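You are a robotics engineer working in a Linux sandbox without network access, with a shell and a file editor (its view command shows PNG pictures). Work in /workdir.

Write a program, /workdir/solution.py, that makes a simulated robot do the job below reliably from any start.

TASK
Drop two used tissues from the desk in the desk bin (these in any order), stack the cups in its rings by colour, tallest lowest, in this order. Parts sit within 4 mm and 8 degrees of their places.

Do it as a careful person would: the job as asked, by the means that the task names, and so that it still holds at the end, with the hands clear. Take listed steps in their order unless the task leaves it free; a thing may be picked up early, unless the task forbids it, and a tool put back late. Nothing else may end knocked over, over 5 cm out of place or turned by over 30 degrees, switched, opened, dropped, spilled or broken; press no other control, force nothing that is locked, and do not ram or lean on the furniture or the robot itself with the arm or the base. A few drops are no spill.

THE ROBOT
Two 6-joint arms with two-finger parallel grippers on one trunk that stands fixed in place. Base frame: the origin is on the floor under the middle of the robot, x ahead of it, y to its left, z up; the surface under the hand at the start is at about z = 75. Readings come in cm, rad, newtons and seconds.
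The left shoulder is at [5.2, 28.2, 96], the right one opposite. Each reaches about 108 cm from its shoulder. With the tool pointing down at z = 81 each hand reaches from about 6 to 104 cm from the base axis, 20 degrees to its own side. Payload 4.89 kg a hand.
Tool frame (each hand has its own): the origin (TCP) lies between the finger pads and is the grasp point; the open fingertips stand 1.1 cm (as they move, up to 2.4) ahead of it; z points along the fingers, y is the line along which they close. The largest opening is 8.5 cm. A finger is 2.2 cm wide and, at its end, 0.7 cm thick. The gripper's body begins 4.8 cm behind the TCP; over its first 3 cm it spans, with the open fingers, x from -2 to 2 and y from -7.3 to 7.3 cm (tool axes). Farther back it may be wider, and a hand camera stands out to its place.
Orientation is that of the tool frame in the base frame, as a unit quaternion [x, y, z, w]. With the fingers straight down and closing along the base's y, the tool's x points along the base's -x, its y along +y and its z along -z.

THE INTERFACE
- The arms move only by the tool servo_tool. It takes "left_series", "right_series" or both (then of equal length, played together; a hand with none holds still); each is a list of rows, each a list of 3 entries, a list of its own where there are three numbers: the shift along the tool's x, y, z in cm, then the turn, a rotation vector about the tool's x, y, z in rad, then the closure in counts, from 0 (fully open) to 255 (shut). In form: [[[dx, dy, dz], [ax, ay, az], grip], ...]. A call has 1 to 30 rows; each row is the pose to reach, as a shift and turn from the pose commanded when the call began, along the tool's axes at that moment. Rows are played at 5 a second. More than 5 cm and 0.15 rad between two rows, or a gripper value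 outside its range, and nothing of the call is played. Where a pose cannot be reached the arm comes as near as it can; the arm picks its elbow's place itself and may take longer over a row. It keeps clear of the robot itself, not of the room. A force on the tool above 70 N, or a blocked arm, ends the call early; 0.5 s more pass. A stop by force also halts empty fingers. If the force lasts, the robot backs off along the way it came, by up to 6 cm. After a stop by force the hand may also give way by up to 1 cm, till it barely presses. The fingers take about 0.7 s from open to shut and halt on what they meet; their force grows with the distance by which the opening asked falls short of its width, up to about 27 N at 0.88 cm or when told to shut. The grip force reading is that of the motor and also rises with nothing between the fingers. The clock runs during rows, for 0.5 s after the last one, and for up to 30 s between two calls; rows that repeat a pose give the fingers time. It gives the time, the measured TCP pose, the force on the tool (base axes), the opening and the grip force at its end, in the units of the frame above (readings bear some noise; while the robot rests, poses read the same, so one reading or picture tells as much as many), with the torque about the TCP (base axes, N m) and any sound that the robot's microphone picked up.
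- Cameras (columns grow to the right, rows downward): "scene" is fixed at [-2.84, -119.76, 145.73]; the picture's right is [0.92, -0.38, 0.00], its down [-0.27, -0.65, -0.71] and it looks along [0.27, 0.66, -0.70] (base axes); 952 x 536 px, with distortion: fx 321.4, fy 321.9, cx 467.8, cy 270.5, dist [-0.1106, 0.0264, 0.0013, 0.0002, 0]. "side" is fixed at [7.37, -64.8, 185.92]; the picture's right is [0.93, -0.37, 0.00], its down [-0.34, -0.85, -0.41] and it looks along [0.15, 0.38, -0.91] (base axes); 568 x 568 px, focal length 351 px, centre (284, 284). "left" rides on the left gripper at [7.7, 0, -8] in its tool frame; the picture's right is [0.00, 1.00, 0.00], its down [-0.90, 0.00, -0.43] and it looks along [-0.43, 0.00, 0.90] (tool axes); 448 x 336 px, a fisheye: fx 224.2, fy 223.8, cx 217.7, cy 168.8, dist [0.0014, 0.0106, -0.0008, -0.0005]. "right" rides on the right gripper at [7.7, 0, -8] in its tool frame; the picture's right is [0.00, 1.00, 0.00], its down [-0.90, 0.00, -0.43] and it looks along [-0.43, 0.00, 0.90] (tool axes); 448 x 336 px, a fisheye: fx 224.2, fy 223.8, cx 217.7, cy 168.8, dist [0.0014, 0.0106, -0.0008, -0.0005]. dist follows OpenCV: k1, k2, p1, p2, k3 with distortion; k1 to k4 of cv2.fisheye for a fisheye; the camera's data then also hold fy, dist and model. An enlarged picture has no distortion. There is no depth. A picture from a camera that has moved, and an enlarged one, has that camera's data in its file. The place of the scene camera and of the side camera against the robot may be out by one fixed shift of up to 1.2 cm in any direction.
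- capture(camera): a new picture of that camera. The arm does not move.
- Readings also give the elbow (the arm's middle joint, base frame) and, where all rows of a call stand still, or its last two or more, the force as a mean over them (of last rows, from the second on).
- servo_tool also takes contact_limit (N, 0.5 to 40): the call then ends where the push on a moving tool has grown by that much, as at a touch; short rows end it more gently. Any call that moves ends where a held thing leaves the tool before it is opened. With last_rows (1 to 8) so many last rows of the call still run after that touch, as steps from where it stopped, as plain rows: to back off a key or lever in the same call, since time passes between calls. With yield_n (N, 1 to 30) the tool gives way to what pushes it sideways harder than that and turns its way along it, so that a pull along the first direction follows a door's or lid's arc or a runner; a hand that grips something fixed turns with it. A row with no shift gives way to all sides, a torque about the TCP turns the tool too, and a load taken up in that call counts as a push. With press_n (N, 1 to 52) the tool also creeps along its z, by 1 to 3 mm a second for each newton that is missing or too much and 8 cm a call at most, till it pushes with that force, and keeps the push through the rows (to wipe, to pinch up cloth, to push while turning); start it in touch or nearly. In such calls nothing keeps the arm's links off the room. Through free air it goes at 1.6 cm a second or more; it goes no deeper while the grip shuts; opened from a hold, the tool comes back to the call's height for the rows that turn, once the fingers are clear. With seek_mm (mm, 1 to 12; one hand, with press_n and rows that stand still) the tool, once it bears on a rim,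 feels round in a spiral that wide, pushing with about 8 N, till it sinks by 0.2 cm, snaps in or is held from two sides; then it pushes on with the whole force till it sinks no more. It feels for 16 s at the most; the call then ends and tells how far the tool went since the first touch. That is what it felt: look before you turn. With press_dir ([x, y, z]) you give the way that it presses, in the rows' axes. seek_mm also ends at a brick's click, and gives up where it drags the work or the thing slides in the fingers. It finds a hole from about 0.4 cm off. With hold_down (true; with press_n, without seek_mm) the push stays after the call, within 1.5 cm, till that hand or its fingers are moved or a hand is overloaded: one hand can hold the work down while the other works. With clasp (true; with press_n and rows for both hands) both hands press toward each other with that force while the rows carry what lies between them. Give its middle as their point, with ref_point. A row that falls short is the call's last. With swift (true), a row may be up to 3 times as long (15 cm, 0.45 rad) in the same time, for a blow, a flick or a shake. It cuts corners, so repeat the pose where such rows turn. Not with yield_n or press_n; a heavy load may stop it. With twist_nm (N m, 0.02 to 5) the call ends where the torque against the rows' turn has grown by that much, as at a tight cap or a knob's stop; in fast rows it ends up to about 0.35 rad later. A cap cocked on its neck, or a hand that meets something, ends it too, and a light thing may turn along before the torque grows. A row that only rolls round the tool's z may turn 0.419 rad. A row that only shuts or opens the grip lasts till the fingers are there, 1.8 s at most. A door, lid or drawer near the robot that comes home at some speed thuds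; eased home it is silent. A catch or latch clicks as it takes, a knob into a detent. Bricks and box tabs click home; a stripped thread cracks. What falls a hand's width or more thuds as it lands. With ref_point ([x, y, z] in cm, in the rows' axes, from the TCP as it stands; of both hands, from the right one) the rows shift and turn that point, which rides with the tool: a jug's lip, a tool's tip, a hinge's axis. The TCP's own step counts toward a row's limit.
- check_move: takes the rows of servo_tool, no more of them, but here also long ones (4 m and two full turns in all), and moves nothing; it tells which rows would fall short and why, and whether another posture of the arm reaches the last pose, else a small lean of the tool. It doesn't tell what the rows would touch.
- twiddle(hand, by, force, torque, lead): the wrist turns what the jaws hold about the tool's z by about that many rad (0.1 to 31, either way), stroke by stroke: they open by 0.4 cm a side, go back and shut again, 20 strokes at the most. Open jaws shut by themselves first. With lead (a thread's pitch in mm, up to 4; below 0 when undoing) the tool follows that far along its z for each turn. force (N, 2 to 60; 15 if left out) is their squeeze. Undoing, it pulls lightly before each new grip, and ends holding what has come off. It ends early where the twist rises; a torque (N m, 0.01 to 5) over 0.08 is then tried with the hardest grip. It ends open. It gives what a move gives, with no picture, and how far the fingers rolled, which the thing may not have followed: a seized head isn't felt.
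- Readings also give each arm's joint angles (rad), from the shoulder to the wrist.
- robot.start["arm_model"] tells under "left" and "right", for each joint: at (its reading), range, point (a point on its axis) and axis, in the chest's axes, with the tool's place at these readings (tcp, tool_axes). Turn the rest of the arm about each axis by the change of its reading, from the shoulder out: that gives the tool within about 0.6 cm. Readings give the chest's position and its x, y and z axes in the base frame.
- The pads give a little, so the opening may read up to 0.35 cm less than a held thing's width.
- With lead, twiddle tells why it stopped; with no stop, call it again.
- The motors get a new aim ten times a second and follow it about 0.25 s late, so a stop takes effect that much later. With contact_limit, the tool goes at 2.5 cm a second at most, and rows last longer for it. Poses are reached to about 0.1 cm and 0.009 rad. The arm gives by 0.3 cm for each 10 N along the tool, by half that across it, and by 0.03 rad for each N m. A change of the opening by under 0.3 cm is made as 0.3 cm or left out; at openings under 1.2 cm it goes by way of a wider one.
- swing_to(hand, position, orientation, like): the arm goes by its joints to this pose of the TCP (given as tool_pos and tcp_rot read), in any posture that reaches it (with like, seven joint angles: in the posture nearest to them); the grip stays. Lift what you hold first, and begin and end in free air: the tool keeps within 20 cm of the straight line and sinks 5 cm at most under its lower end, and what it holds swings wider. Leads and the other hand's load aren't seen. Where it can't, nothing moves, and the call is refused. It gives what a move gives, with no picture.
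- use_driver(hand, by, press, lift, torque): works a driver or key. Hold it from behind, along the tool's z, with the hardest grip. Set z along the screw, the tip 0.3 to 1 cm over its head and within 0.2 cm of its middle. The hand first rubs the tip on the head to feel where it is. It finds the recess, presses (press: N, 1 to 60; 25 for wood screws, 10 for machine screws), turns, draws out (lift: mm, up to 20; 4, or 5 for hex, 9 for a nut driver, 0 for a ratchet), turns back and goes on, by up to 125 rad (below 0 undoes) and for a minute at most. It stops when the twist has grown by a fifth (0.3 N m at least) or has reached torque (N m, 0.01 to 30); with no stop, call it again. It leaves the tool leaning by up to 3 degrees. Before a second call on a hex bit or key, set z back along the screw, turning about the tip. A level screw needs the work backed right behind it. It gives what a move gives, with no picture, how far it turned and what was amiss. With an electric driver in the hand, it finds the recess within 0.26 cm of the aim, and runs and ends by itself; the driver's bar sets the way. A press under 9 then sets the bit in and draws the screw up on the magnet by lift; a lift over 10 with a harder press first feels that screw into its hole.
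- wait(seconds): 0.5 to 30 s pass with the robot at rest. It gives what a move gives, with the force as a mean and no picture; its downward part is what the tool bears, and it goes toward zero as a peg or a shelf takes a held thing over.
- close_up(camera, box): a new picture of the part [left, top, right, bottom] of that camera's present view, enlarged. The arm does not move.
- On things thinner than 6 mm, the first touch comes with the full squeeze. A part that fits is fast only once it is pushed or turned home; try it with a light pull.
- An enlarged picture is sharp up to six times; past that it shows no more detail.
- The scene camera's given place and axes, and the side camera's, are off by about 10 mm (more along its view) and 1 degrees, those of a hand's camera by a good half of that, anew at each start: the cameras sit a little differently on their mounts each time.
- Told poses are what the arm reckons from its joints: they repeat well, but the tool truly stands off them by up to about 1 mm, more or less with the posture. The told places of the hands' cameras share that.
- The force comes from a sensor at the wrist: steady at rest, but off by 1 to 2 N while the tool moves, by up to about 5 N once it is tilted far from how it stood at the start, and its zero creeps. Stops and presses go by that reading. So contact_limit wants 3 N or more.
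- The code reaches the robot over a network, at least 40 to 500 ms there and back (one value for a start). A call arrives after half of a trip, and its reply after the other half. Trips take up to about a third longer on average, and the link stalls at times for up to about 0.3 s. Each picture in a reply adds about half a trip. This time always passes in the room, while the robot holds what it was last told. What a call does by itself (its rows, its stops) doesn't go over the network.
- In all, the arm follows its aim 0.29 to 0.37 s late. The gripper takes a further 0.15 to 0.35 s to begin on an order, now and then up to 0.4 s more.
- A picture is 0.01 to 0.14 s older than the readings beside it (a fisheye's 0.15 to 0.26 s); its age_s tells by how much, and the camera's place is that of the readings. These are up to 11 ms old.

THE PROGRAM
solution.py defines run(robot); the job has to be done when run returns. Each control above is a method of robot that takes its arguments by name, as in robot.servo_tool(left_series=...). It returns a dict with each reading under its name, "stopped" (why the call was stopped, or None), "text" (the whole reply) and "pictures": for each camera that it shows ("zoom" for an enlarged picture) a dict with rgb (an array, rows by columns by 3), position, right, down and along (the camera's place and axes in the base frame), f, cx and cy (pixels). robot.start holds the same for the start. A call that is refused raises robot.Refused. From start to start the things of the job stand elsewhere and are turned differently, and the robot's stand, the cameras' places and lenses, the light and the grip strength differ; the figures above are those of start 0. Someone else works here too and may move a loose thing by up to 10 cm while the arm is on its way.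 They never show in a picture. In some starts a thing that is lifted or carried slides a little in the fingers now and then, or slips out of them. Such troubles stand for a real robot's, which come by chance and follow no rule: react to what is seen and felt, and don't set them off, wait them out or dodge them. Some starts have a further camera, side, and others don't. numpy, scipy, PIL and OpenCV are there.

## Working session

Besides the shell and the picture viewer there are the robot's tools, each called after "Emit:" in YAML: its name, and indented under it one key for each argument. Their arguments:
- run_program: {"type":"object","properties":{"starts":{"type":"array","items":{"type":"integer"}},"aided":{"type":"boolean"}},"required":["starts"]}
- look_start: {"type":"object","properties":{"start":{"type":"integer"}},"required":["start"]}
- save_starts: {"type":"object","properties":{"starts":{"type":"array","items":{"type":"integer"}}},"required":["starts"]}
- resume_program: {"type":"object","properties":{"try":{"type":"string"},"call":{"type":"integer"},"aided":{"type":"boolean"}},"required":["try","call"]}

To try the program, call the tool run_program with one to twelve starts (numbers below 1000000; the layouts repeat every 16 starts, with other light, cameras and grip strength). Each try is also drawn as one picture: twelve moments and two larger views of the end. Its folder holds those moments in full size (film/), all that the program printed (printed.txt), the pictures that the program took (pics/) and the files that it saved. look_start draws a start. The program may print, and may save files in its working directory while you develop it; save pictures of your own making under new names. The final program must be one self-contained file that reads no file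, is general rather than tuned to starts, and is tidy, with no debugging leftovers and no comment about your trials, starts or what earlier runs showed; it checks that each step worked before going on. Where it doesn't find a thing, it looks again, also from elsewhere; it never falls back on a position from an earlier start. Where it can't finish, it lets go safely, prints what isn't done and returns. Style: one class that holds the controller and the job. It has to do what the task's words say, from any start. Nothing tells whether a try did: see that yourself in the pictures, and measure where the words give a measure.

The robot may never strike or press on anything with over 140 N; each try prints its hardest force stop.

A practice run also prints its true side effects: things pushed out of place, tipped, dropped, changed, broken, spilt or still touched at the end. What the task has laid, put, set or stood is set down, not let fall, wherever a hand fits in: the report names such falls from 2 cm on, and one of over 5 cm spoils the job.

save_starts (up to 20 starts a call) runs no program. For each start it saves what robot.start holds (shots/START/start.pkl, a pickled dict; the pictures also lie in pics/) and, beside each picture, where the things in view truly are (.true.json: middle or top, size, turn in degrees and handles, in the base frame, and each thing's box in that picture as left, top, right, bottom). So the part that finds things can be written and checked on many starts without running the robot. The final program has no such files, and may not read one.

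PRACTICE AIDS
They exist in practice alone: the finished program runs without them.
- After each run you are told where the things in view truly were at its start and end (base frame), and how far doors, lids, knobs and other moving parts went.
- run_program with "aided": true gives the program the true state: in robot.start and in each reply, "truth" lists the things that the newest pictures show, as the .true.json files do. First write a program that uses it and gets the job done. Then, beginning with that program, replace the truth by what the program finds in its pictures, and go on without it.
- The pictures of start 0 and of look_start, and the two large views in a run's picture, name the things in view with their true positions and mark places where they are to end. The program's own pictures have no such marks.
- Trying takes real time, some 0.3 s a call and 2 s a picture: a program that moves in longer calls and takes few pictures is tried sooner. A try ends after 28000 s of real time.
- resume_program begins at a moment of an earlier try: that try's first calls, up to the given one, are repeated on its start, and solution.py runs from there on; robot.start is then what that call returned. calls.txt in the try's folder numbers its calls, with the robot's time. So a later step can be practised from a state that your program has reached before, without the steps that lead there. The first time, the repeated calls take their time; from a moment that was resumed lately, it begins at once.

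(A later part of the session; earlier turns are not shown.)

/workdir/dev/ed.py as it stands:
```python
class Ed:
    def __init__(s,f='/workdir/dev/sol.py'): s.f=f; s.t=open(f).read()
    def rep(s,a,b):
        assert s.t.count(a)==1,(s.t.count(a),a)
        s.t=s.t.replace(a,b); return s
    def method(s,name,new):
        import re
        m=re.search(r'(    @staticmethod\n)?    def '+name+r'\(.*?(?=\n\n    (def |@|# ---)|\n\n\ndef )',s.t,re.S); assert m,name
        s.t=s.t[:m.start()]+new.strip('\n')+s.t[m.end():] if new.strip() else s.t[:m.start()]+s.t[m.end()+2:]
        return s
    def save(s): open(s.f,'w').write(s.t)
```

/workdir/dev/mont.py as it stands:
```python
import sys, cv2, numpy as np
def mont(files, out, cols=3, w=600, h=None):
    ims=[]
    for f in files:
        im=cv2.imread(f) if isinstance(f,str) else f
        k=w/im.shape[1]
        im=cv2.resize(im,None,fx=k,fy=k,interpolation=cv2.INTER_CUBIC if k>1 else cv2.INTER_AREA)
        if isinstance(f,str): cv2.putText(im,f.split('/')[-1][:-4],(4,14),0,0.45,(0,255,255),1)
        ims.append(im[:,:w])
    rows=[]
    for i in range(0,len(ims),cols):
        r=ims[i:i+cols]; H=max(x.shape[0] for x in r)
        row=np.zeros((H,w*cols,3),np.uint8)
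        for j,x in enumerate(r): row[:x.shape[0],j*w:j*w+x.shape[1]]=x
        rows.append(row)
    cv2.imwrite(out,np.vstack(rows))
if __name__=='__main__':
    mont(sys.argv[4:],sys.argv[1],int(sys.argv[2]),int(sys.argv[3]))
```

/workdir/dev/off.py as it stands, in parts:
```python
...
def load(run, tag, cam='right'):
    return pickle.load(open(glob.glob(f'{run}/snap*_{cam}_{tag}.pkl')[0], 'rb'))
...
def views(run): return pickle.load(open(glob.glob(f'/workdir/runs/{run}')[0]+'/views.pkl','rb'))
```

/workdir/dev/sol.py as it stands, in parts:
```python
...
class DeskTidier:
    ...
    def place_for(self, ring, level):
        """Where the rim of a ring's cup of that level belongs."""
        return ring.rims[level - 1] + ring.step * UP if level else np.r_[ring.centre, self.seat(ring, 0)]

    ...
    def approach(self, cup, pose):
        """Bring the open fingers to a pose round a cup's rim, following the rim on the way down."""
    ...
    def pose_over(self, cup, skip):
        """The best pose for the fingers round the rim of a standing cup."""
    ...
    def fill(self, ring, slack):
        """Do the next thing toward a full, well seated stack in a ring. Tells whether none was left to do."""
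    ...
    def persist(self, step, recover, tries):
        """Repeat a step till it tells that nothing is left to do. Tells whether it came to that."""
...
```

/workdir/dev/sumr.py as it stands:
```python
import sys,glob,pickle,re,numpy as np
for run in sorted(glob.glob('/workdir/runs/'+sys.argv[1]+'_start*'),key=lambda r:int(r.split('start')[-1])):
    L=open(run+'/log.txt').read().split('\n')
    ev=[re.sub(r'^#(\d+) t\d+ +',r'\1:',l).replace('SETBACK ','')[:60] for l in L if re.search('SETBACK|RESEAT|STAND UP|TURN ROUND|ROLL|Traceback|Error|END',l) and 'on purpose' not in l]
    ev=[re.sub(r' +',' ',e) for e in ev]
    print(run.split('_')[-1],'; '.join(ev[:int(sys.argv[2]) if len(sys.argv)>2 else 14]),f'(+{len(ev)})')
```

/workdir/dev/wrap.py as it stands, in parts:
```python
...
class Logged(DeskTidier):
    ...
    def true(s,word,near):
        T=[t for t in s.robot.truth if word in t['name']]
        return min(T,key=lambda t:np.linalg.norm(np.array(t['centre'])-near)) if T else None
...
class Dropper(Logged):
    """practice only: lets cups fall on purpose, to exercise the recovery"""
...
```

Emit:
run_program:
  starts: [28,32,33,34,35,36,37,38]
  aided: true

```text
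start 28: the program ran to its end; ended at 384 s after 224 calls; force stops 0; side effects: none; picture: runs/028_start28/film.png
truly, at the start (base frame, cm): used tissue middle [39.0, 49.4, 76.1], its own corners [[33.3, 53.0, 79.3], [33.0, 42.5, 75.2], [46.3, 43.8, 78.4], [46.3, 57.1, 75.0]], 75% lying open; desk bin middle [37.4, 4.2, 79.6], turned 101.0 degrees; used tissue middle [37.9, 31.3, 76.1], its own corners [[29.7, 39.1, 75.0], [33.8, 29.2, 77.0], [44.5, 24.6, 78.5], [42.5, 34.7, 78.3]], 69% lying open; tall used paper cup middle [47.8, -19.1, 80.8], turned -100.0 degrees; short used paper cup middle [30.8, -27.6, 79.8], turned -108.0 degrees; used coffee cup middle [36.3, -18.0, 78.0], turned -89.0 degrees; used coffee cup middle [52.0, -29.4, 78.0], turned -67.0 degrees; used coffee cup middle [43.2, -37.9, 78.0], turned -90.0 degrees; bottle cap middle [75.5, -28.7, 94.0], turned -90.0 degrees; drinking bottle middle [75.5, -28.5, 84.5], turned -90.0 degrees; large notebook middle [62.5, 27.1, 75.2], turned -118.0 degrees; large notebook cover middle [63.7, 27.3, 75.5], turned to -0.0 degrees (shut 0.0, open 175.0); charging plug middle [56.5, -36.9, 75.4], turned 90.0 degrees; wipes lid middle [77.2, 52.0, 82.5], turned to 170.0 degrees (shut 0.0, open 150.0); wet wipe middle [77.8, 46.1, 80.4], its own corners [[71.5, 41.7, 80.3], [70.8, 48.7, 80.7], [84.2, 50.1, 80.7], [84.9, 43.1, 80.3]], 36% lying open; sticky note middle [65.0, -59.0, 106.0], turned 180.0 degrees
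truly, at the end (base frame, cm): used tissue middle [37.8, -2.5, 77.2], its own corners [[29.5, 3.5, 76.3], [33.3, -4.0, 76.4], [44.6, -5.4, 79.6], [42.9, 0.1, 78.2]], 50% lying open; desk bin middle [37.4, 4.2, 79.6], turned 101.0 degrees; used tissue middle [39.0, 1.6, 78.6], its own corners [[34.7, 5.0, 81.7], [35.2, -4.7, 78.0], [45.6, -1.8, 81.6], [46.9, 5.9, 76.3]], 51% lying open; tall used paper cup middle [30.3, 14.0, 81.6], turned -150.0 degrees; short used paper cup middle [30.3, 14.0, 85.1], turned -105.0 degrees; used coffee cup middle [40.3, 16.1, 78.8], turned -93.0 degrees; used coffee cup middle [40.3, 16.1, 81.0], turned -4.0 degrees; used coffee cup middle [40.3, 16.1, 83.5], turned -128.0 degrees; large notebook middle [62.5, 27.1, 75.2], turned -118.0 degrees; large notebook cover middle [63.7, 27.3, 75.5], turned to -0.0 degrees (shut 0.0, open 175.0)
truly, parts that move: large notebook cover turns from 0 (shut) to 175 (open) degrees: -0 at the start, -0 to -0 on the way, -0 at the end; wipes lid turns from 0 (shut) to 150 (open) degrees: 170 at the start, 170 to 170 on the way, 170 at the end; earbud case lid turns from 0 (shut) to 105 (open) degrees: -0 at the start, -0 to -0 on the way, -0 at the end; ctrl key slides from 0 (shut) to 1 (open) mm: -0 at the start, -0 to -0 on the way, -0 at the end; small notebook cover turns from 0 (shut) to 175 (open) degrees: -0 at the start, -0 to -0 on the way, -0 at the end; click pad slides from 0 (shut) to 1 (open) mm: -0 at the start, -0 to -0 on the way, -0 at the end; back arrow key slides from 0 (shut) to 1 (open) mm: -0 at the start, -0 to -0 on the way, -0 at the end; space key slides from 0 (shut) to 1 (open) mm: -0 at the start, -0 to -0 on the way, -0 at the end
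Done.

start 32: the program ran to its end; ended at 500 s after 312 calls; force stops 0; side effects: none; picture: runs/028_start32/film.png
truly, at the start (base frame, cm): used tissue middle [44.0, 44.4, 76.1], its own corners [[38.3, 48.0, 79.3], [38.0, 37.5, 75.2], [51.3, 38.8, 78.4], [51.3, 52.1, 75.0]], 75% lying open; desk bin middle [52.6, 1.0, 79.6], turned -31.0 degrees; used tissue middle [42.9, 26.3, 76.1], its own corners [[34.7, 34.1, 75.0], [38.8, 24.2, 77.0], [49.5, 19.6, 78.5], [47.5, 29.7, 78.3]], 69% lying open; tall used paper cup middle [55.5, -23.9, 80.8], turned -91.0 degrees; short used paper cup middle [37.5, -33.0, 79.8], turned 73.0 degrees; used coffee cup middle [38.4, -23.0, 78.0], turned -104.0 degrees; used coffee cup middle [52.4, -33.2, 78.0], turned -74.0 degrees; used coffee cup middle [43.9, -43.4, 78.0], turned -116.0 degrees; bottle cap middle [80.5, -33.7, 94.0], turned -90.0 degrees; charging plug middle [61.5, -41.9, 75.4], turned 90.0 degrees; drinking bottle middle [80.5, -33.5, 84.5], turned -90.0 degrees; large notebook cover middle [68.7, 22.3, 75.5], turned to -0.0 degrees (shut 0.0, open 175.0); sticky note middle [70.0, -64.0, 106.0], turned 180.0 degrees
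truly, at the end (base frame, cm): used tissue middle [48.7, 1.9, 77.4], its own corners [[38.6, 6.1, 76.2], [45.4, -1.5, 79.4], [54.9, -1.8, 80.7], [52.5, 4.2, 77.1]], 54% lying open; desk bin middle [52.6, 1.0, 79.6], turned -31.0 degrees; used tissue middle [48.8, 4.7, 78.8], its own corners [[43.4, 2.8, 79.9], [46.7, -1.6, 80.2], [55.2, 5.7, 81.6], [53.8, 11.4, 76.4]], 40% lying open; tall used paper cup middle [64.4, -0.4, 81.6], turned -98.0 degrees; short used paper cup middle [64.4, -0.4, 85.2], turned 82.0 degrees; used coffee cup middle [59.4, -8.9, 78.8], turned -97.0 degrees; used coffee cup middle [59.4, -8.9, 81.0], turned -75.0 degrees; used coffee cup middle [59.4, -8.9, 83.4], turned -79.0 degrees; bottle cap middle [80.5, -33.7, 94.0], turned -90.0 degrees; click pad middle [76.8, 2.3, 76.6], slid to -0.0 (shut 0.0, open 0.1); second shift key middle [83.9, -9.0, 76.6], slid to -0.0 (shut 0.0, open 0.1); drinking bottle middle [80.5, -33.5, 84.5], turned -90.0 degrees; enter key middle [85.6, -9.4, 76.6], slid to -0.0 (shut 0.0, open 0.1); space key middle [81.9, 2.5, 76.6], slid to -0.0 (shut 0.0, open 0.1); backslash key middle [87.4, -10.1, 76.6], slid to -0.0 (shut 0.0, open 0.1); laptop middle [83.3, 1.8, 75.9], turned -89.0 degrees
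truly, parts that move: large notebook cover turns from 0 (shut) to 175 (open) degrees: -0 at the start, -0 to -0 on the way, -0 at the end; click pad slides from 0 (shut) to 1 (open) mm: -0 at the start, -0 to -0 on the way, -0 at the end; earbud case lid turns from 0 (shut) to 105 (open) degrees: -0 at the start, -0 to -0 on the way, -0 at the end; small notebook cover turns from 0 (shut) to 175 (open) degrees: -0 at the start, -0 to -0 on the way, -0 at the end; space key slides from 0 (shut) to 1 (open) mm: -0 at the start, -0 to -0 on the way, -0 at the end; shift key slides from 0 (shut) to 1 (open) mm: -0 at the start, -0 to -0 on the way, -0 at the end; second shift key slides from 0 (shut) to 1 (open) mm: -0 at the start, -0 to -0 on the way, -0 at the end; caps key slides from 0 (shut) to 1 (open) mm: -0 at the start, -0 to -0 on the way, -0 at the end
Done.

start 33: the program ran to its end; ended at 416 s after 225 calls; force stops 0; side effects: none; picture: runs/028_start33/film.png
truly, at the start (base frame, cm): used tissue middle [37.9, 41.3, 76.1], its own corners [[29.7, 49.1, 75.0], [33.8, 39.2, 77.0], [44.5, 34.6, 78.5], [42.5, 44.7, 78.3]], 69% lying open; desk bin middle [38.2, 15.2, 79.6], turned 99.0 degrees; used tissue middle [39.0, 59.4, 76.1], its own corners [[33.3, 63.0, 79.3], [33.0, 52.5, 75.2], [46.3, 53.8, 78.4], [46.3, 67.1, 75.0]], 75% lying open; tall used paper cup middle [48.5, -8.5, 80.8], turned 132.0 degrees; short used paper cup middle [30.6, -20.9, 79.8], turned -17.0 degrees; used coffee cup middle [35.1, -7.9, 78.0], turned -77.0 degrees; used coffee cup middle [47.7, -18.7, 78.0], turned -94.0 degrees; used coffee cup middle [40.7, -31.1, 78.0], turned -117.0 degrees; bottle cap middle [75.5, -18.7, 94.0], turned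 -90.0 degrees; drinking bottle middle [75.5, -18.5, 84.5], turned -90.0 degrees; charging plug middle [56.5, -26.9, 75.4], turned 90.0 degrees; down arrow key middle [77.1, 4.9, 76.6], slid to -0.0 (shut 0.0, open 0.1); large notebook middle [62.5, 37.1, 75.2], turned -118.0 degrees; large notebook cover middle [63.8, 37.3, 75.5], turned to -0.0 degrees (shut 0.0, open 175.0); back arrow key middle [77.0, 8.7, 76.6], slid to -0.0 (shut 0.0, open 0.1); second shift key middle [78.9, 6.0, 76.6], slid to -0.0 (shut 0.0, open 0.1)
truly, at the end (base frame, cm): used tissue middle [38.1, 9.4, 77.2], its own corners [[30.0, 15.3, 76.2], [33.8, 8.4, 76.7], [42.1, 4.8, 79.7], [42.6, 10.1, 77.8]], 45% lying open; desk bin middle [38.2, 15.2, 79.6], turned 99.0 degrees; used tissue middle [39.0, 12.6, 78.6], its own corners [[33.3, 12.9, 80.1], [35.5, 6.9, 78.6], [43.9, 10.9, 82.4], [44.0, 18.8, 76.2]], 41% lying open; tall used paper cup middle [31.5, 25.4, 81.6], turned 75.0 degrees; short used paper cup middle [31.5, 25.4, 85.2], turned -15.0 degrees; used coffee cup middle [41.5, 26.7, 78.8], turned -90.0 degrees; used coffee cup middle [41.5, 26.7, 81.0], turned -135.0 degrees; used coffee cup middle [41.5, 26.7, 83.1], turned -158.0 degrees; large notebook middle [62.5, 37.1, 75.2], turned -118.0 degrees; large notebook cover middle [63.8, 37.3, 75.5], turned to -0.0 degrees (shut 0.0, open 175.0)
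truly, parts that move: down arrow key slides from 0 (shut) to 1 (open) mm: -0 at the start, -0 to -0 on the way, -0 at the end; large notebook cover turns from 0 (shut) to 175 (open) degrees: -0 at the start, -0 to -0 on the way, -0 at the end; back arrow key slides from 0 (shut) to 1 (open) mm: -0 at the start, -0 to -0 on the way, -0 at the end; second shift key slides from 0 (shut) to 1 (open) mm: -0 at the start, -0 to -0 on the way, -0 at the end; earbud case lid turns from 0 (shut) to 105 (open) degrees: -0 at the start, -0 to -0 on the way, -0 at the end; ctrl key slides from 0 (shut) to 1 (open) mm: -0 at the start, -0 to -0 on the way, -0 at the end; small notebook cover turns from 0 (shut) to 175 (open) degrees: -0 at the start, -0 to -0 on the way, -0 at the end; fn key slides from 0 (shut) to 1 (open) mm: -0 at the start, -0 to -0 on the way, -0 at the end
Done.

start 34: the program ran to its end; ended at 430 s after 270 calls; force stops 0; side effects: none; picture: runs/028_start34/film.png
truly, at the start (base frame, cm): used tissue middle [42.9, 26.3, 76.1], its own corners [[34.7, 34.1, 75.0], [38.8, 24.2, 77.0], [49.5, 19.6, 78.5], [47.5, 29.7, 78.3]], 69% lying open; desk bin middle [50.8, -1.2, 79.6], turned -32.0 degrees; used tissue middle [44.0, 44.4, 76.1], its own corners [[38.3, 48.0, 79.3], [38.0, 37.5, 75.2], [51.3, 38.8, 78.4], [51.3, 52.1, 75.0]], 75% lying open; tall used paper cup middle [50.8, -23.1, 80.8], turned -95.0 degrees; short used paper cup middle [40.1, -31.8, 79.8], turned 120.0 degrees; used coffee cup middle [41.0, -22.0, 78.0], turned -90.0 degrees; used coffee cup middle [53.4, -34.8, 78.0], turned -101.0 degrees; used coffee cup middle [49.5, -46.0, 78.0], turned -95.0 degrees; bottle cap middle [80.5, -33.7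, 94.0], turned -90.0 degrees; sticky note middle [70.0, -64.0, 106.0], turned 180.0 degrees; drinking bottle middle [80.5, -33.5, 84.5], turned -90.0 degrees; large notebook middle [67.5, 22.1, 75.2], turned -118.0 degrees; large notebook cover middle [68.7, 22.3, 75.5], turned to -0.0 degrees (shut 0.0, open 175.0); charging plug middle [61.5, -41.9, 75.4], turned 90.0 degrees; sticky note middle [82.0, -64.0, 108.0], turned 180.0 degrees; earbud case lid middle [81.4, 23.0, 77.1], turned to -0.0 degrees (shut 0.0, open 105.0)
truly, at the end (base frame, cm): used tissue middle [45.6, -0.3, 77.3], its own corners [[37.9, 5.7, 76.2], [41.3, -1.2, 76.6], [48.5, -6.0, 78.1], [51.4, 1.2, 77.8]], 45% lying open; desk bin middle [50.8, -1.2, 79.6], turned -32.0 degrees; used tissue middle [46.7, 5.0, 78.5], its own corners [[41.4, 4.3, 80.9], [43.0, -1.5, 78.1], [51.9, 4.7, 82.1], [50.9, 10.2, 79.1]], 42% lying open; tall used paper cup middle [62.7, -2.8, 81.6], turned -108.0 degrees; short used paper cup middle [62.7, -2.8, 85.2], turned 117.0 degrees; used coffee cup middle [57.6, -11.2, 78.8], turned -89.0 degrees; used coffee cup middle [57.6, -11.2, 81.0], turned -89.0 degrees; used coffee cup middle [57.6, -11.2, 83.4], turned -70.0 degrees; bottle cap middle [80.5, -33.7, 94.0], turned -90.0 degrees; drinking bottle middle [80.5, -33.5, 84.5], turned -90.0 degrees; down arrow key middle [82.1, -10.1, 76.6], slid to -0.0 (shut 0.0, open 0.1); forward arrow key middle [82.1, -12.0, 76.6], slid to -0.0 (shut 0.0, open 0.1); up arrow key middle [82.1, -8.3, 76.6], slid to -0.0 (shut 0.0, open 0.1); back arrow key middle [82.0, -6.3, 76.6], slid to -0.0 (shut 0.0, open 0.1); click pad middle [76.8, 2.3, 76.6], slid to -0.0 (shut 0.0, open 0.1); second alt key middle [82.0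, -4.3, 76.6], slid to -0.0 (shut 0.0, open 0.1)
truly, parts that move: large notebook cover turns from 0 (shut) to 175 (open) degrees: -0 at the start, -0 to -0 on the way, -0 at the end; earbud case lid turns from 0 (shut) to 105 (open) degrees: -0 at the start, -0 to -0 on the way, -0 at the end; ctrl key slides from 0 (shut) to 1 (open) mm: -0 at the start, -0 to -0 on the way, -0 at the end; fn key slides from 0 (shut) to 1 (open) mm: -0 at the start, -0 to -0 on the way, -0 at the end; wipes lid turns from 0 (shut) to 150 (open) degrees: 170 at the start, 170 to 170 on the way, 170 at the end; small notebook cover turns from 0 (shut) to 175 (open) degrees: -0 at the start, -0 to -0 on the way, -0 at the end; click pad slides from 0 (shut) to 1 (open) mm: -0 at the start, -0 to -0 on the way, -0 at the end; space key slides from 0 (shut) to 1 (open) mm: -0 at the start, -0 to -0 on the way, -0 at the end
Done.

start 35: the program ran to its end; ended at 477 s after 294 calls; force stops 0; side effects: none; picture: runs/028_start35/film.png
truly, at the start (base frame, cm): used tissue middle [32.7, 31.7, 76.1], its own corners [[24.5, 39.5, 75.0], [28.7, 29.7, 76.5], [39.0, 24.8, 78.5], [37.4, 34.9, 78.4]], 69% lying open; desk bin middle [40.0, 7.9, 79.9], turned 88.0 degrees; used tissue middle [34.0, 49.4, 76.1], its own corners [[28.3, 53.0, 79.3], [28.0, 42.5, 75.2], [41.3, 43.8, 78.4], [41.3, 57.1, 75.0]], 75% lying open; tall used paper cup middle [41.4, -16.4, 80.8], turned 55.0 degrees; short used paper cup middle [28.6, -28.5, 79.8], turned -74.0 degrees; used coffee cup middle [30.6, -17.6, 78.0], turned -96.0 degrees; used coffee cup middle [45.5, -27.1, 78.0], turned -76.0 degrees; used coffee cup middle [37.0, -40.8, 78.0], turned -93.0 degrees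; bottle cap middle [70.5, -28.7, 94.0], turned -90.0 degrees; drinking bottle middle [70.5, -28.5, 84.5], turned -90.0 degrees; large notebook cover middle [54.1, 26.9, 75.8], turned to 2.0 degrees (shut 0.0, open 175.0); large notebook middle [52.9, 26.5, 75.3], turned -108.0 degrees; forward arrow key middle [72.1, -7.0, 76.6], slid to -0.0 (shut 0.0, open 0.1); down arrow key middle [72.1, -5.1, 76.6], slid to -0.0 (shut 0.0, open 0.1); up arrow key middle [72.1, -3.3, 76.6], slid to -0.0 (shut 0.0, open 0.1); back arrow key middle [72.0, -1.3, 76.6], slid to -0.0 (shut 0.0, open 0.1)
truly, at the end (base frame, cm): used tissue middle [39.4, 1.2, 77.3], its own corners [[30.3, 5.2, 76.3], [35.8, -0.9, 76.7], [45.1, -3.4, 80.3], [42.9, 4.6, 77.3]], 51% lying open; desk bin middle [40.0, 7.9, 79.9], turned 88.0 degrees; used tissue middle [39.5, 4.2, 78.6], its own corners [[34.8, 4.9, 80.9], [34.9, -1.3, 78.0], [46.1, 0.2, 80.4], [44.3, 11.0, 77.6]], 46% lying open; tall used paper cup middle [35.4, 19.1, 81.7], turned 121.0 degrees; short used paper cup middle [35.3, 19.1, 85.3], turned -59.0 degrees; used coffee cup middle [45.6, 18.8, 79.2], turned -165.0 degrees; used coffee cup middle [45.5, 18.8, 81.4], turned -30.0 degrees; used coffee cup middle [45.5, 18.8, 83.6], turned -30.0 degrees; large notebook cover middle [54.1, 26.9, 75.8], turned to 1.9 degrees (shut 0.0, open 175.0); click pad middle [66.8, 7.3, 76.6], slid to -0.0 (shut 0.0, open 0.1); fn key middle [71.8, 18.1, 76.6], slid to -0.0 (shut 0.0, open 0.1); ctrl key middle [71.8, 20.1, 76.6], slid to -0.0 (shut 0.0, open 0.1); lock key middle [71.8, 16.2, 76.6], slid to -0.0 (shut 0.0, open 0.1); alt key middle [71.8, 14.3, 76.6], slid to -0.0 (shut 0.0, open 0.1); earbud case lid middle [71.4, 28.0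, 77.1], turned to -0.0 degrees (shut 0.0, open 105.0); shift key middle [73.6, 19.2, 76.6], slid to -0.0 (shut 0.0, open 0.1)
truly, parts that move: large notebook cover turns from 0 (shut) to 175 (open) degrees: 2 at the start, 1.9 to 2 on the way, 1.9 at the end; forward arrow key slides from 0 (shut) to 1 (open) mm: -0 at the start, -0 to -0 on the way, -0 at the end; down arrow key slides from 0 (shut) to 1 (open) mm: -0 at the start, -0 to -0 on the way, -0 at the end; up arrow key slides from 0 (shut) to 1 (open) mm: -0 at the start, -0 to -0 on the way, -0 at the end; back arrow key slides from 0 (shut) to 1 (open) mm: -0 at the start, -0 to -0 on the way, -0 at the end; earbud case lid turns from 0 (shut) to 105 (open) degrees: -0 at the start, -0 to -0 on the way, -0 at the end; ctrl key slides from 0 (shut) to 1 (open) mm: -0 at the start, -0 to -0 on the way, -0 at the end; fn key slides from 0 (shut) to 1 (open) mm: -0 at the start, -0 to -0 on the way, -0 at the end
Done.

start 36: the program ran to its end; ended at 443 s after 220 calls; force stops 0; side effects: none; picture: runs/028_start36/film.png
truly, at the start (base frame, cm): used tissue middle [44.0, 44.4, 76.1], its own corners [[38.3, 48.0, 79.3], [38.0, 37.5, 75.2], [51.3, 38.8, 78.4], [51.3, 52.1, 75.0]], 75% lying open; desk bin middle [52.7, 1.0, 79.6], turned -22.0 degrees; used tissue middle [42.9, 26.3, 76.1], its own corners [[34.7, 34.1, 75.0], [38.8, 24.2, 77.0], [49.5, 19.6, 78.5], [47.5, 29.7, 78.3]], 69% lying open; tall used paper cup middle [57.1, -20.6, 80.8], turned 174.0 degrees; short used paper cup middle [41.5, -33.4, 79.8], turned 150.0 degrees; used coffee cup middle [43.9, -21.2, 78.0], turned -69.0 degrees; used coffee cup middle [54.9, -36.7, 78.0], turned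 -93.0 degrees; used coffee cup middle [44.8, -45.3, 78.0], turned -70.0 degrees; bottle cap middle [80.5, -33.7, 94.0], turned -90.0 degrees; sticky note middle [70.0, -64.0, 106.0], turned 180.0 degrees; drinking bottle middle [80.5, -33.5, 84.5], turned -90.0 degrees; sticky note middle [82.0, -64.0, 108.0], turned 180.0 degrees; charging plug middle [61.5, -41.9, 75.4], turned 90.0 degrees; large notebook middle [67.5, 22.1, 75.2], turned -118.0 degrees; large notebook cover middle [68.7, 22.3, 75.5], turned to -0.0 degrees (shut 0.0, open 175.0)
truly, at the end (base frame, cm): used tissue middle [48.1, 0.6, 77.3], its own corners [[38.9, 5.8, 76.2], [44.3, -0.1, 77.5], [50.1, -2.2, 79.2], [52.4, 1.6, 77.1]], 47% lying open; desk bin middle [52.7, 1.0, 79.6], turned -22.0 degrees; used tissue middle [48.6, 4.6, 78.3], its own corners [[42.9, 4.7, 80.4], [45.4, -1.2, 79.0], [55.3, 0.6, 80.4], [54.3, 10.5, 76.2]], 45% lying open; tall used paper cup middle [64.6, 1.7, 81.6], turned 170.0 degrees; short used paper cup middle [64.6, 1.7, 85.2], turned 148.0 degrees; used coffee cup middle [61.2, -7.5, 78.8], turned -52.0 degrees; used coffee cup middle [61.2, -7.5, 81.1], turned -73.0 degrees; used coffee cup middle [61.2, -7.5, 83.3], turned -51.0 degrees; bottle cap middle [80.5, -33.7, 94.0], turned -90.0 degrees; click pad middle [76.8, 2.3, 76.6], slid to -0.0 (shut 0.0, open 0.1); back arrow key middle [82.0, -6.3, 76.6], slid to -0.0 (shut 0.0, open 0.1); second shift key middle [83.9, -9.0, 76.6], slid to -0.0 (shut 0.0, open 0.1); space key middle [81.9, 2.5, 76.6], slid to -0.0 (shut 0.0, open 0.1); enter key middle [85.6, -9.4, 76.6], slid to -0.0 (shut 0.0, open 0.1); drinking bottle middle [80.5, -33.5, 84.5], turned -90.0 degrees; laptop lid middle [99.2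, 2.0, 86.5], turned to 115.5 degrees (shut 0.0, open 115.0)
truly, parts that move: large notebook cover turns from 0 (shut) to 175 (open) degrees: -0 at the start, -0 to -0 on the way, -0 at the end; click pad slides from 0 (shut) to 1 (open) mm: -0 at the start, -0 to -0 on the way, -0 at the end; earbud case lid turns from 0 (shut) to 105 (open) degrees: -0 at the start, -0 to -0 on the way, -0 at the end; small notebook cover turns from 0 (shut) to 175 (open) degrees: -0 at the start, -0 to -0 on the way, -0 at the end; ctrl key slides from 0 (shut) to 1 (open) mm: -0 at the start, -0 to -0 on the way, -0 at the end; space key slides from 0 (shut) to 1 (open) mm: -0 at the start, -0 to -0 on the way, -0 at the end; shift key slides from 0 (shut) to 1 (open) mm: -0 at the start, -0 to -0 on the way, -0 at the end; second shift key slides from 0 (shut) to 1 (open) mm: -0 at the start, -0 to -0 on the way, -0 at the end
Done.

start 37: the program ran to its end; ended at 501 s after 297 calls; force stops 0; side effects: none; picture: runs/028_start37/film.png
truly, at the start (base frame, cm): used tissue middle [41.9, 42.6, 76.2], its own corners [[33.9, 50.5, 75.0], [38.1, 40.7, 76.5], [46.4, 37.5, 78.3], [46.6, 45.4, 78.2]], 66% lying open; desk bin middle [50.2, 21.2, 79.8], turned 115.0 degrees; used tissue middle [44.0, 59.4, 76.1], its own corners [[38.3, 63.0, 79.3], [37.9, 52.5, 75.2], [51.3, 53.8, 78.4], [51.3, 67.1, 75.0]], 75% lying open; tall used paper cup middle [51.9, -10.0, 80.8], turned -5.0 degrees; short used paper cup middle [39.1, -17.1, 79.8], turned -71.0 degrees; used coffee cup middle [42.2, -4.7, 78.0], turned -106.0 degrees; used coffee cup middle [55.3, -23.0, 78.0], turned -76.0 degrees; used coffee cup middle [42.8, -32.6, 78.0],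 turned -94.0 degrees; bottle cap middle [80.5, -18.7, 94.0], turned -90.0 degrees; drinking bottle middle [80.5, -18.5, 84.5], turned -90.0 degrees; charging plug middle [61.5, -26.9, 75.4], turned 90.0 degrees; large notebook middle [67.5, 37.2, 75.2], turned -118.0 degrees; large notebook cover middle [68.7, 37.3, 75.5], turned to -0.0 degrees (shut 0.0, open 175.0); sticky note middle [70.0, -48.9, 106.0], turned -180.0 degrees; forward arrow key middle [82.1, 3.0, 76.6], slid to -0.0 (shut 0.0, open 0.1)
truly, at the end (base frame, cm): used tissue middle [51.4, 15.3, 77.4], its own corners [[41.6, 17.4, 76.2], [48.3, 14.3, 76.7], [55.3, 13.5, 79.6], [54.8, 17.5, 77.0]], 43% lying open; desk bin middle [50.2, 21.2, 79.8], turned 115.0 degrees; used tissue middle [53.0, 18.4, 78.5], its own corners [[47.0, 20.7, 81.5], [50.4, 15.1, 81.4], [59.4, 16.3, 82.0], [58.8, 25.9, 76.9]], 49% lying open; tall used paper cup middle [40.8, 29.0, 81.6], turned -39.0 degrees; short used paper cup middle [40.8, 29.0, 85.2], turned -61.0 degrees; used coffee cup middle [50.1, 33.4, 79.0], turned -143.0 degrees; used coffee cup middle [50.1, 33.4, 81.2], turned -98.0 degrees; used coffee cup middle [50.1, 33.4, 83.7], turned -107.0 degrees; large notebook middle [67.5, 37.2, 75.2], turned -118.0 degrees; large notebook cover middle [68.7, 37.3, 75.5], turned to -0.0 degrees (shut 0.0, open 175.0); click pad middle [76.8, 17.4, 76.6], slid to -0.0 (shut 0.0, open 0.1); earbud case lid middle [81.4, 38.0, 77.1], turned to -0.0 degrees (shut 0.0, open 105.0); ctrl key middle [81.8, 30.2, 76.6], slid to -0.0 (shut 0.0, open 0.1); fn key middle [81.8, 28.1, 76.6], slid to -0.0 (shut 0.0, open 0.1); lock key middle [81.8, 26.2, 76.6], slid to -0.0 (shut 0.0, open 0.1); alt key middle [81.8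, 24.3, 76.6], slid to -0.0 (shut 0.0, open 0.1)
truly, parts that move: large notebook cover turns from 0 (shut) to 175 (open) degrees: -0 at the start, -0 to -0 on the way, -0 at the end; forward arrow key slides from 0 (shut) to 1 (open) mm: -0 at the start, -0 to -0 on the way, -0 at the end; click pad slides from 0 (shut) to 1 (open) mm: -0 at the start, -0 to -0 on the way, -0 at the end; earbud case lid turns from 0 (shut) to 105 (open) degrees: -0 at the start, -0 to -0 on the way, -0 at the end; small notebook cover turns from 0 (shut) to 175 (open) degrees: -0 at the start, -0 to -0 on the way, -0 at the end; ctrl key slides from 0 (shut) to 1 (open) mm: -0 at the start, -0 to -0 on the way, -0 at the end; space key slides from 0 (shut) to 1 (open) mm: -0 at the start, -0 to -0 on the way, -0 at the end; second alt key slides from 0 (shut) to 1 (open) mm: -0 at the start, -0 to -0 on the way, -0 at the end
Done.

start 38: the program ran to its end; ended at 480 s after 321 calls; force stops 0; side effects: none; picture: runs/028_start38/film.png
truly, at the start (base frame, cm): used tissue middle [32.9, 36.3, 76.1], its own corners [[24.7, 44.1, 75.0], [28.8, 34.2, 77.0], [39.5, 29.6, 78.5], [37.5, 39.7, 78.3]], 69% lying open; desk bin middle [35.4, 5.6, 79.6], turned 175.0 degrees; used tissue middle [34.0, 54.4, 76.1], its own corners [[28.3, 58.0, 79.3], [27.9, 47.5, 75.2], [41.3, 48.8, 78.4], [41.3, 62.1, 75.0]], 75% lying open; tall used paper cup middle [44.9, -14.4, 80.8], turned -63.0 degrees; short used paper cup middle [26.1, -26.8, 79.8], turned -74.0 degrees; used coffee cup middle [28.8, -14.1, 78.0], turned -115.0 degrees; used coffee cup middle [43.7, -24.9, 78.0], turned -98.0 degrees; used coffee cup middle [32.3, -37.0, 78.0], turned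 -74.0 degrees; bottle cap middle [70.5, -23.7, 94.0], turned -90.0 degrees; large notebook cover middle [58.7, 32.3, 75.5], turned to -0.0 degrees (shut 0.0, open 175.0); large notebook middle [57.4, 32.2, 75.2], turned -118.0 degrees; earbud case lid middle [71.4, 33.0, 77.1], turned to -0.0 degrees (shut 0.0, open 105.0); drinking bottle middle [70.5, -23.5, 84.5], turned -90.0 degrees; earbud case middle [71.5, 33.0, 75.7], turned -78.0 degrees; ctrl key middle [71.8, 25.2, 76.6], slid to -0.0 (shut 0.0, open 0.1); fn key middle [71.8, 23.1, 76.6], slid to -0.0 (shut 0.0, open 0.1)
truly, at the end (base frame, cm): used tissue middle [39.5, 3.5, 77.8], its own corners [[30.5, 9.3, 76.2], [35.5, -1.3, 79.1], [43.0, -0.7, 77.9], [45.0, 5.9, 78.8]], 46% lying open; desk bin middle [35.4, 5.6, 79.6], turned 175.0 degrees; used tissue middle [40.0, 7.9, 78.8], its own corners [[34.0, 7.2, 80.6], [37.2, 1.6, 79.8], [46.4, 8.3, 82.1], [45.1, 13.7, 76.2]], 40% lying open; tall used paper cup middle [24.2, 1.4, 81.6], turned -60.0 degrees; short used paper cup middle [24.2, 1.4, 85.3], turned -61.0 degrees; used coffee cup middle [24.8, 11.4, 78.8], turned -90.0 degrees; used coffee cup middle [24.8, 11.4, 81.0], turned -68.0 degrees; used coffee cup middle [24.8, 11.4, 83.4], turned -50.0 degrees
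truly, parts that move: large notebook cover turns from 0 (shut) to 175 (open) degrees: -0 at the start, -0 to -0 on the way, -0 at the end; earbud case lid turns from 0 (shut) to 105 (open) degrees: -0 at the start, -0 to -0 on the way, -0 at the end; ctrl key slides from 0 (shut) to 1 (open) mm: -0 at the start, -0 to -0 on the way, -0 at the end; fn key slides from 0 (shut) to 1 (open) mm: -0 at the start, -0 to -0 on the way, -0 at the end; lock key slides from 0 (shut) to 1 (open) mm: -0 at the start, -0 to -0 on the way, -0 at the end; click pad slides from 0 (shut) to 1 (open) mm: -0 at the start, -0 to -0 on the way, -0 at the end; small notebook cover turns from 0 (shut) to 175 (open) degrees: -0 at the start, -0 to -0 on the way, -0 at the end; second alt key slides from 0 (shut) to 1 (open) mm: -0 at the start, -0 to -0 on the way, -0 at the end
Done.
```

```bash
cd /workdir; sed -i 's/ROLL|Traceback/ROLL|DRAW|Traceback/' dev/sumr.py; python3 dev/sumr.py 028
```

```text
start28 224:END cpu 19 (+1)
start32 127:RESEAT white [-0.03 -0.13 0.46]; 234:RESEAT brown [-0.04 0.07 0.24]; 256:RESEAT brown [0.04 0.06 0.32]; 279:RESEAT brown [0.02 0.04 0.22]; 312:END cpu 27 (+5)
start33 225:END cpu 19 (+1)
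start34 131:RESEAT white [ 0.04 -0.13 0.57]; 238:RESEAT brown [-0.01 -0. 0.24]; 270:END cpu 26 (+3)
start35 128:RESEAT white [-0.08 -0.03 0.27]; 154:RESEAT white [-0.2 -0.03 0.59]; 261:RESEAT brown [-0.01 -0.03 0.2 ]; 294:END cpu 27 (+4)
start36 220:END cpu 22 (+1)
start37 130:RESEAT white [-0.1 0.12 0.47]; 162:the coffee cup is no longer where it was; 262:RESEAT brown [-0.13 -0.01 0.24]; 297:END cpu 27 (+4)
start38 128:RESEAT white [-0.02 0.12 0.59]; 221:the coffee cup is no longer where it was; 321:END cpu 26 (+3)
```

```bash
cd /workdir; ls start0 start0/pics shots/0 shots/0/pics | head -40; python3 - <<'E'
import json,glob
f=glob.glob('/workdir/shots/0/pics/*side*.true.json')[0]
T=json.load(open(f))
T=T if isinstance(T,list) else T.get('things',T)
for t in T:
    if any(w in t['name'] for w in ('cup','bin','place','ring')): print(t)
E
```

```text
shots/0:
pics
start.pkl

shots/0/pics:
000_left.json
000_left.png
000_left.true.json
000_right.json
000_right.png
000_right.true.json
000_scene.json
000_scene.png
000_scene.true.json
000_side.json
000_side.png
000_side.true.json

start0:
pics

start0/pics:
000_left.json
000_left.png
000_right.json
000_right.png
000_scene.json
000_scene.png
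000_side.json
000_side.png
{'name': 'desk bin', 'centre': [52.6, 1.0, 79.6], 'size': [29.8, 20.0, 9.3], 'yaw': -31.0, 'tilt': 0, 'foot_top_z': [75.0, 84.3], 'box': [290, 175, 356, 226]}
{'name': 'tall used paper cup', 'centre': [55.5, -23.9, 80.8], 'size': [7.4, 7.4, 11.5], 'yaw': -91.0, 'tilt': 0, 'foot_top_z': [75.0, 86.5], 'box': [363, 243, 391, 277]}
{'name': 'short used paper cup', 'centre': [37.5, -33.0, 79.8], 'size': [7.4, 7.4, 9.6], 'yaw': 73.0, 'tilt': 0, 'foot_top_z': [75.0, 84.6], 'box': [327, 288, 352, 318]}
{'name': 'used coffee cup', 'centre': [38.4, -23.0, 78.0], 'size': [6.1, 6.1, 6.0], 'yaw': -104.0, 'tilt': 0, 'foot_top_z': [75.0, 81.0], 'box': [317, 268, 337, 290]}
{'name': 'used coffee cup', 'centre': [52.4, -33.2, 78.0], 'size': [6.1, 6.1, 6.0], 'yaw': -74.0, 'tilt': 0, 'foot_top_z': [75.0, 81.0], 'box': [369, 280, 390, 302]}
{'name': 'used coffee cup', 'centre': [43.9, -43.4, 78.0], 'size': [6.1, 6.1, 6.0], 'yaw': -116.0, 'tilt': 0, 'foot_top_z': [75.0, 81.0], 'box': [360, 316, 381, 339]}
```

View /workdir/start0/pics/000_side.png

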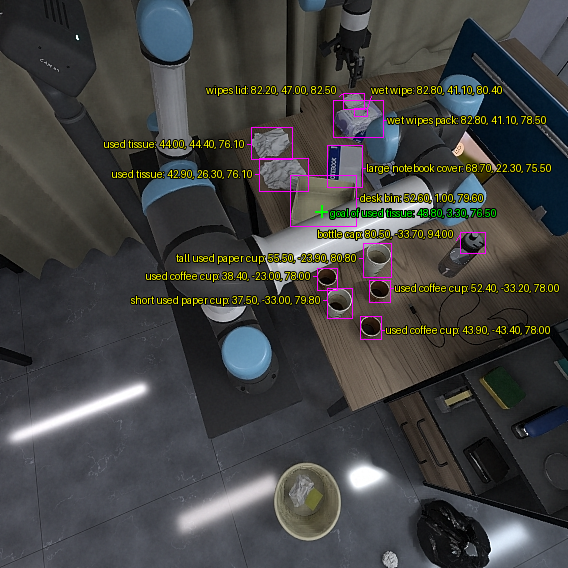

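```bash
cd /workdir; ls runs/028_start37 runs/028_start37/film; python3 -c "
from PIL import Image
im=Image.open('runs/028_start37/film.png'); print(im.size)"
```

```text
runs/028_start37:
calls.txt
film
film.png
log.txt
pics
printed.txt
solution.py
views.pkl

runs/028_start37/film:
00_0s.png
01_27s.png
02_55s.png
03_85s.png
04_111s.png
05_139s.png
06_163s.png
07_206s.png
08_258s.png
09_324s.png
10_404s.png
11_501s.png
(1280, 1000)
```

View /workdir/runs/028_start37/film.png

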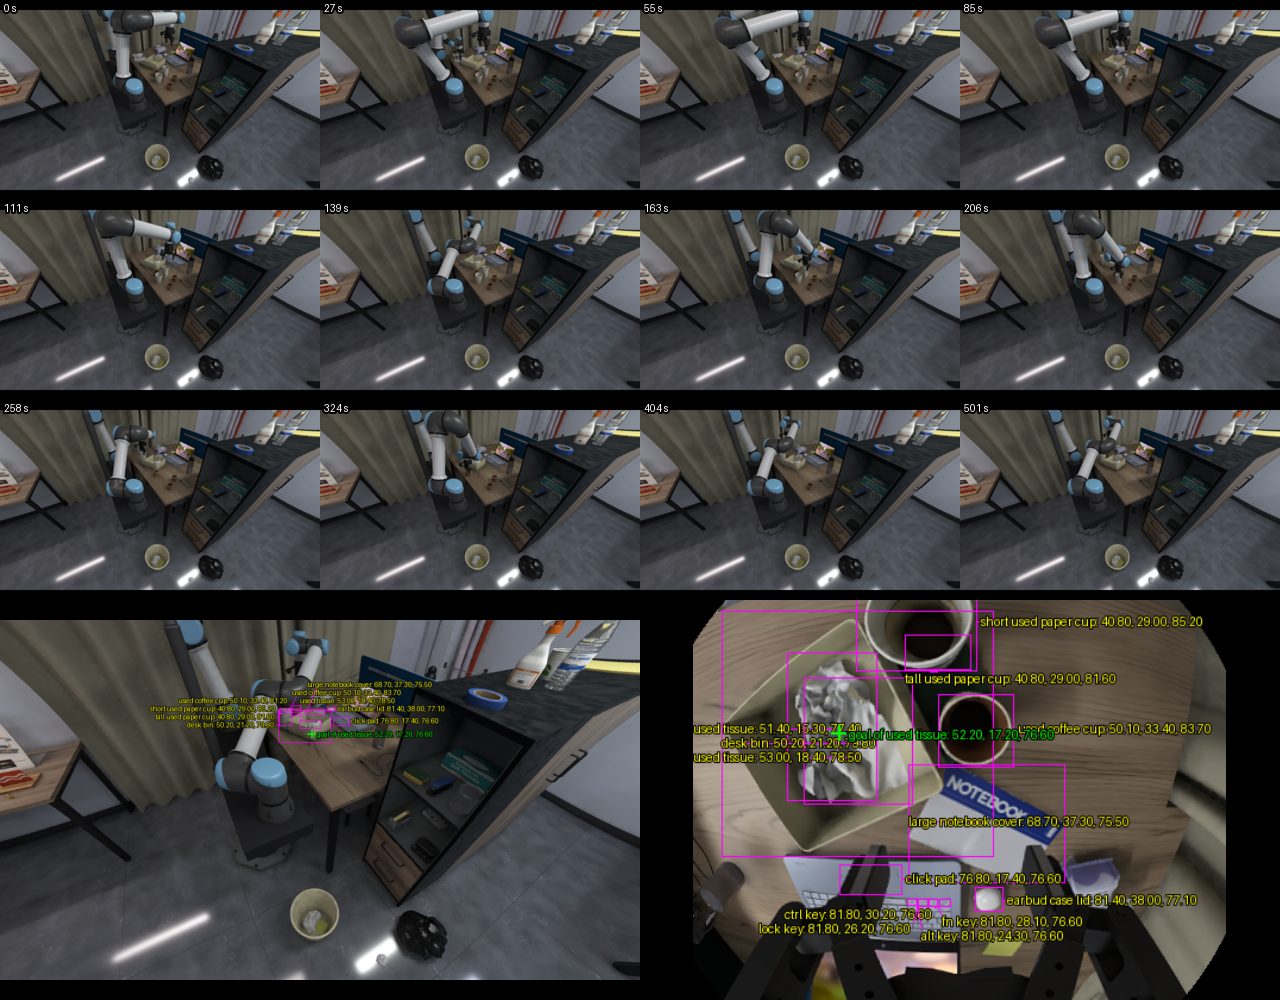

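```bash
cd /workdir; cat > dev/steps.py <<'E'
from off import *
import re
for run in sorted(glob.glob('/workdir/runs/'+sys.argv[1]+'_start*')):
    V={v['n']:v for v in pickle.load(open(run+'/views.pkl','rb'))}
    out={'white':[],'brown':[]}
    for l in open(run+'/log.txt'):
        m=re.match(r'#(\d+) t\d+ +ring (\w+) level (\d) \[.*\] ([\d.]+)',l)
        if m:
            n,c,lv,z=int(m[1]),m[2],int(m[3]),float(m[4]); v=V[n]; r=[r for r in v['rings'] if r.colour==c][0]
            T=[t for t in v['truth'] if 'cup' in t['name'] and np.linalg.norm(np.array(t['centre'][:2])-r.centre)<2]
            t=max(T,key=lambda t:t['centre'][2])
            out[c].append(f"{lv}:{z-t['foot_top_z'][1]+.12:+.2f}/{t['foot_top_z'][1]:.1f}/{t['yaw']:.0f}")
        if 'RESEAT' in l: out[l.split()[3]].append('R')
    print(run[-7:],'W',' '.join(out['white'])); print('        B',' '.join(out['brown']))
E
cd dev; python3 steps.py 028
```

```text
start28 W 1:+0.03/87.3/-152 2:-0.01/89.9/-105 2:-0.01/90.0/-105
        B 1:+0.02/81.8/-91 2:+0.08/84.0/-4 3:-0.00/86.5/-128 3:+0.09/86.5/-128
start32 W 1:+0.05/87.3/-98 2:-0.09/90.5/71 R 2:-0.00/90.0/82 2:+0.04/90.0/82
        B 1:+0.06/81.8/-101 2:+0.03/84.2/-73 3:+0.02/86.7/-113 R 3:+0.00/86.8/-102 R 3:-0.00/86.7/-90 R 3:+0.04/86.4/-79 3:+0.02/86.4/-79
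start33 W 1:+0.02/87.3/77 2:-0.04/90.0/-15 2:+0.01/90.0/-15
        B 1:-0.01/81.8/-92 2:-0.03/84.0/-136 3:-0.02/86.2/-158 3:-0.02/86.2/-158
start34 W 1:+0.14/87.3/-109 2:+0.11/90.5/105 R 2:+0.05/90.1/116 2:+0.07/90.1/117
        B 1:+0.17/81.8/-88 2:+0.16/84.1/-90 3:+0.15/86.6/-82 R 3:+0.14/86.4/-70 3:+0.15/86.4/-70
start35 W 1:-0.13/87.6/117 2:-0.05/90.4/-81 R 2:-0.04/90.7/-70 R 2:-0.04/90.1/-59 2:-0.05/90.2/-59
        B 1:-0.10/82.3/-161 2:-0.02/84.5/-30 3:-0.07/87.0/-45 R 3:+0.03/86.7/-30 3:-0.00/86.7/-30
start36 W 1:-0.04/87.3/170 2:-0.12/90.0/148 2:-0.05/90.0/148
        B 1:-0.02/81.8/-55 2:-0.05/84.1/-75 3:-0.02/86.3/-51 3:+0.00/86.3/-51
start37 W 1:-0.00/87.4/-39 2:-0.13/90.6/-72 R 2:-0.00/90.0/-61 2:+0.04/90.0/-61 2:-0.03/90.1/-61
        B 1:-0.08/82.1/-142 2:-0.01/84.4/-101 3:-0.03/86.9/-119 R 3:+0.00/86.8/-107 3:+0.09/86.8/-107
start38 W 1:+0.09/87.3/-59 2:-0.02/90.6/-75 R 2:-0.06/90.2/-62 2:-0.00/90.2/-61 2:+0.01/90.2/-61
        B 1:+0.11/81.8/-90 2:+0.08/84.0/-67 2:+0.11/84.0/-67 3:+0.13/86.4/-50 3:+0.10/86.4/-50
```

```bash
cd /workdir/dev; cat > e.py <<'E'
from ed import Ed
e=Ed()
e.rep('step=2.25','step=2.2')
e.rep('''        level = len(ring.rims)
        self.approach(cup, self.pose_over(cup, cup))''','''        level, ring.twists = len(ring.rims), 0
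        self.approach(cup, self.pose_over(cup, cup))''')
e.rep('''place, twist = self.place_for(ring, level), 0.2''','''place, twist = self.place_for(ring, level), 0.1 if ring.twists % 2 else 0.2''')
e.rep('''ring.twists < 2 * len(ring.cups)''','''ring.twists < 4''')
e.rep('''            for ring in self.rings:
                self.persist(lambda: self.fill(ring, slack), self.free_right, 3 * len(ring.cups) + 6)''','''            for ring in self.rings:
                ring.twists = 0
                self.persist(lambda: self.fill(ring, slack), self.free_right, 4 * len(ring.cups) + 6)''')
e.rep('''PUSH = 0.25 ''','''PUSH = 0.22 ''')
e.save()
E
python3 e.py; cat > ../solution.py <<'E'
import sys; sys.path.insert(0,'/workdir/dev')
from wrap import Logged, Dropper
Dropper.tip=False
def run(robot): Dropper(robot).run()
E
```

```text
(no output)
```

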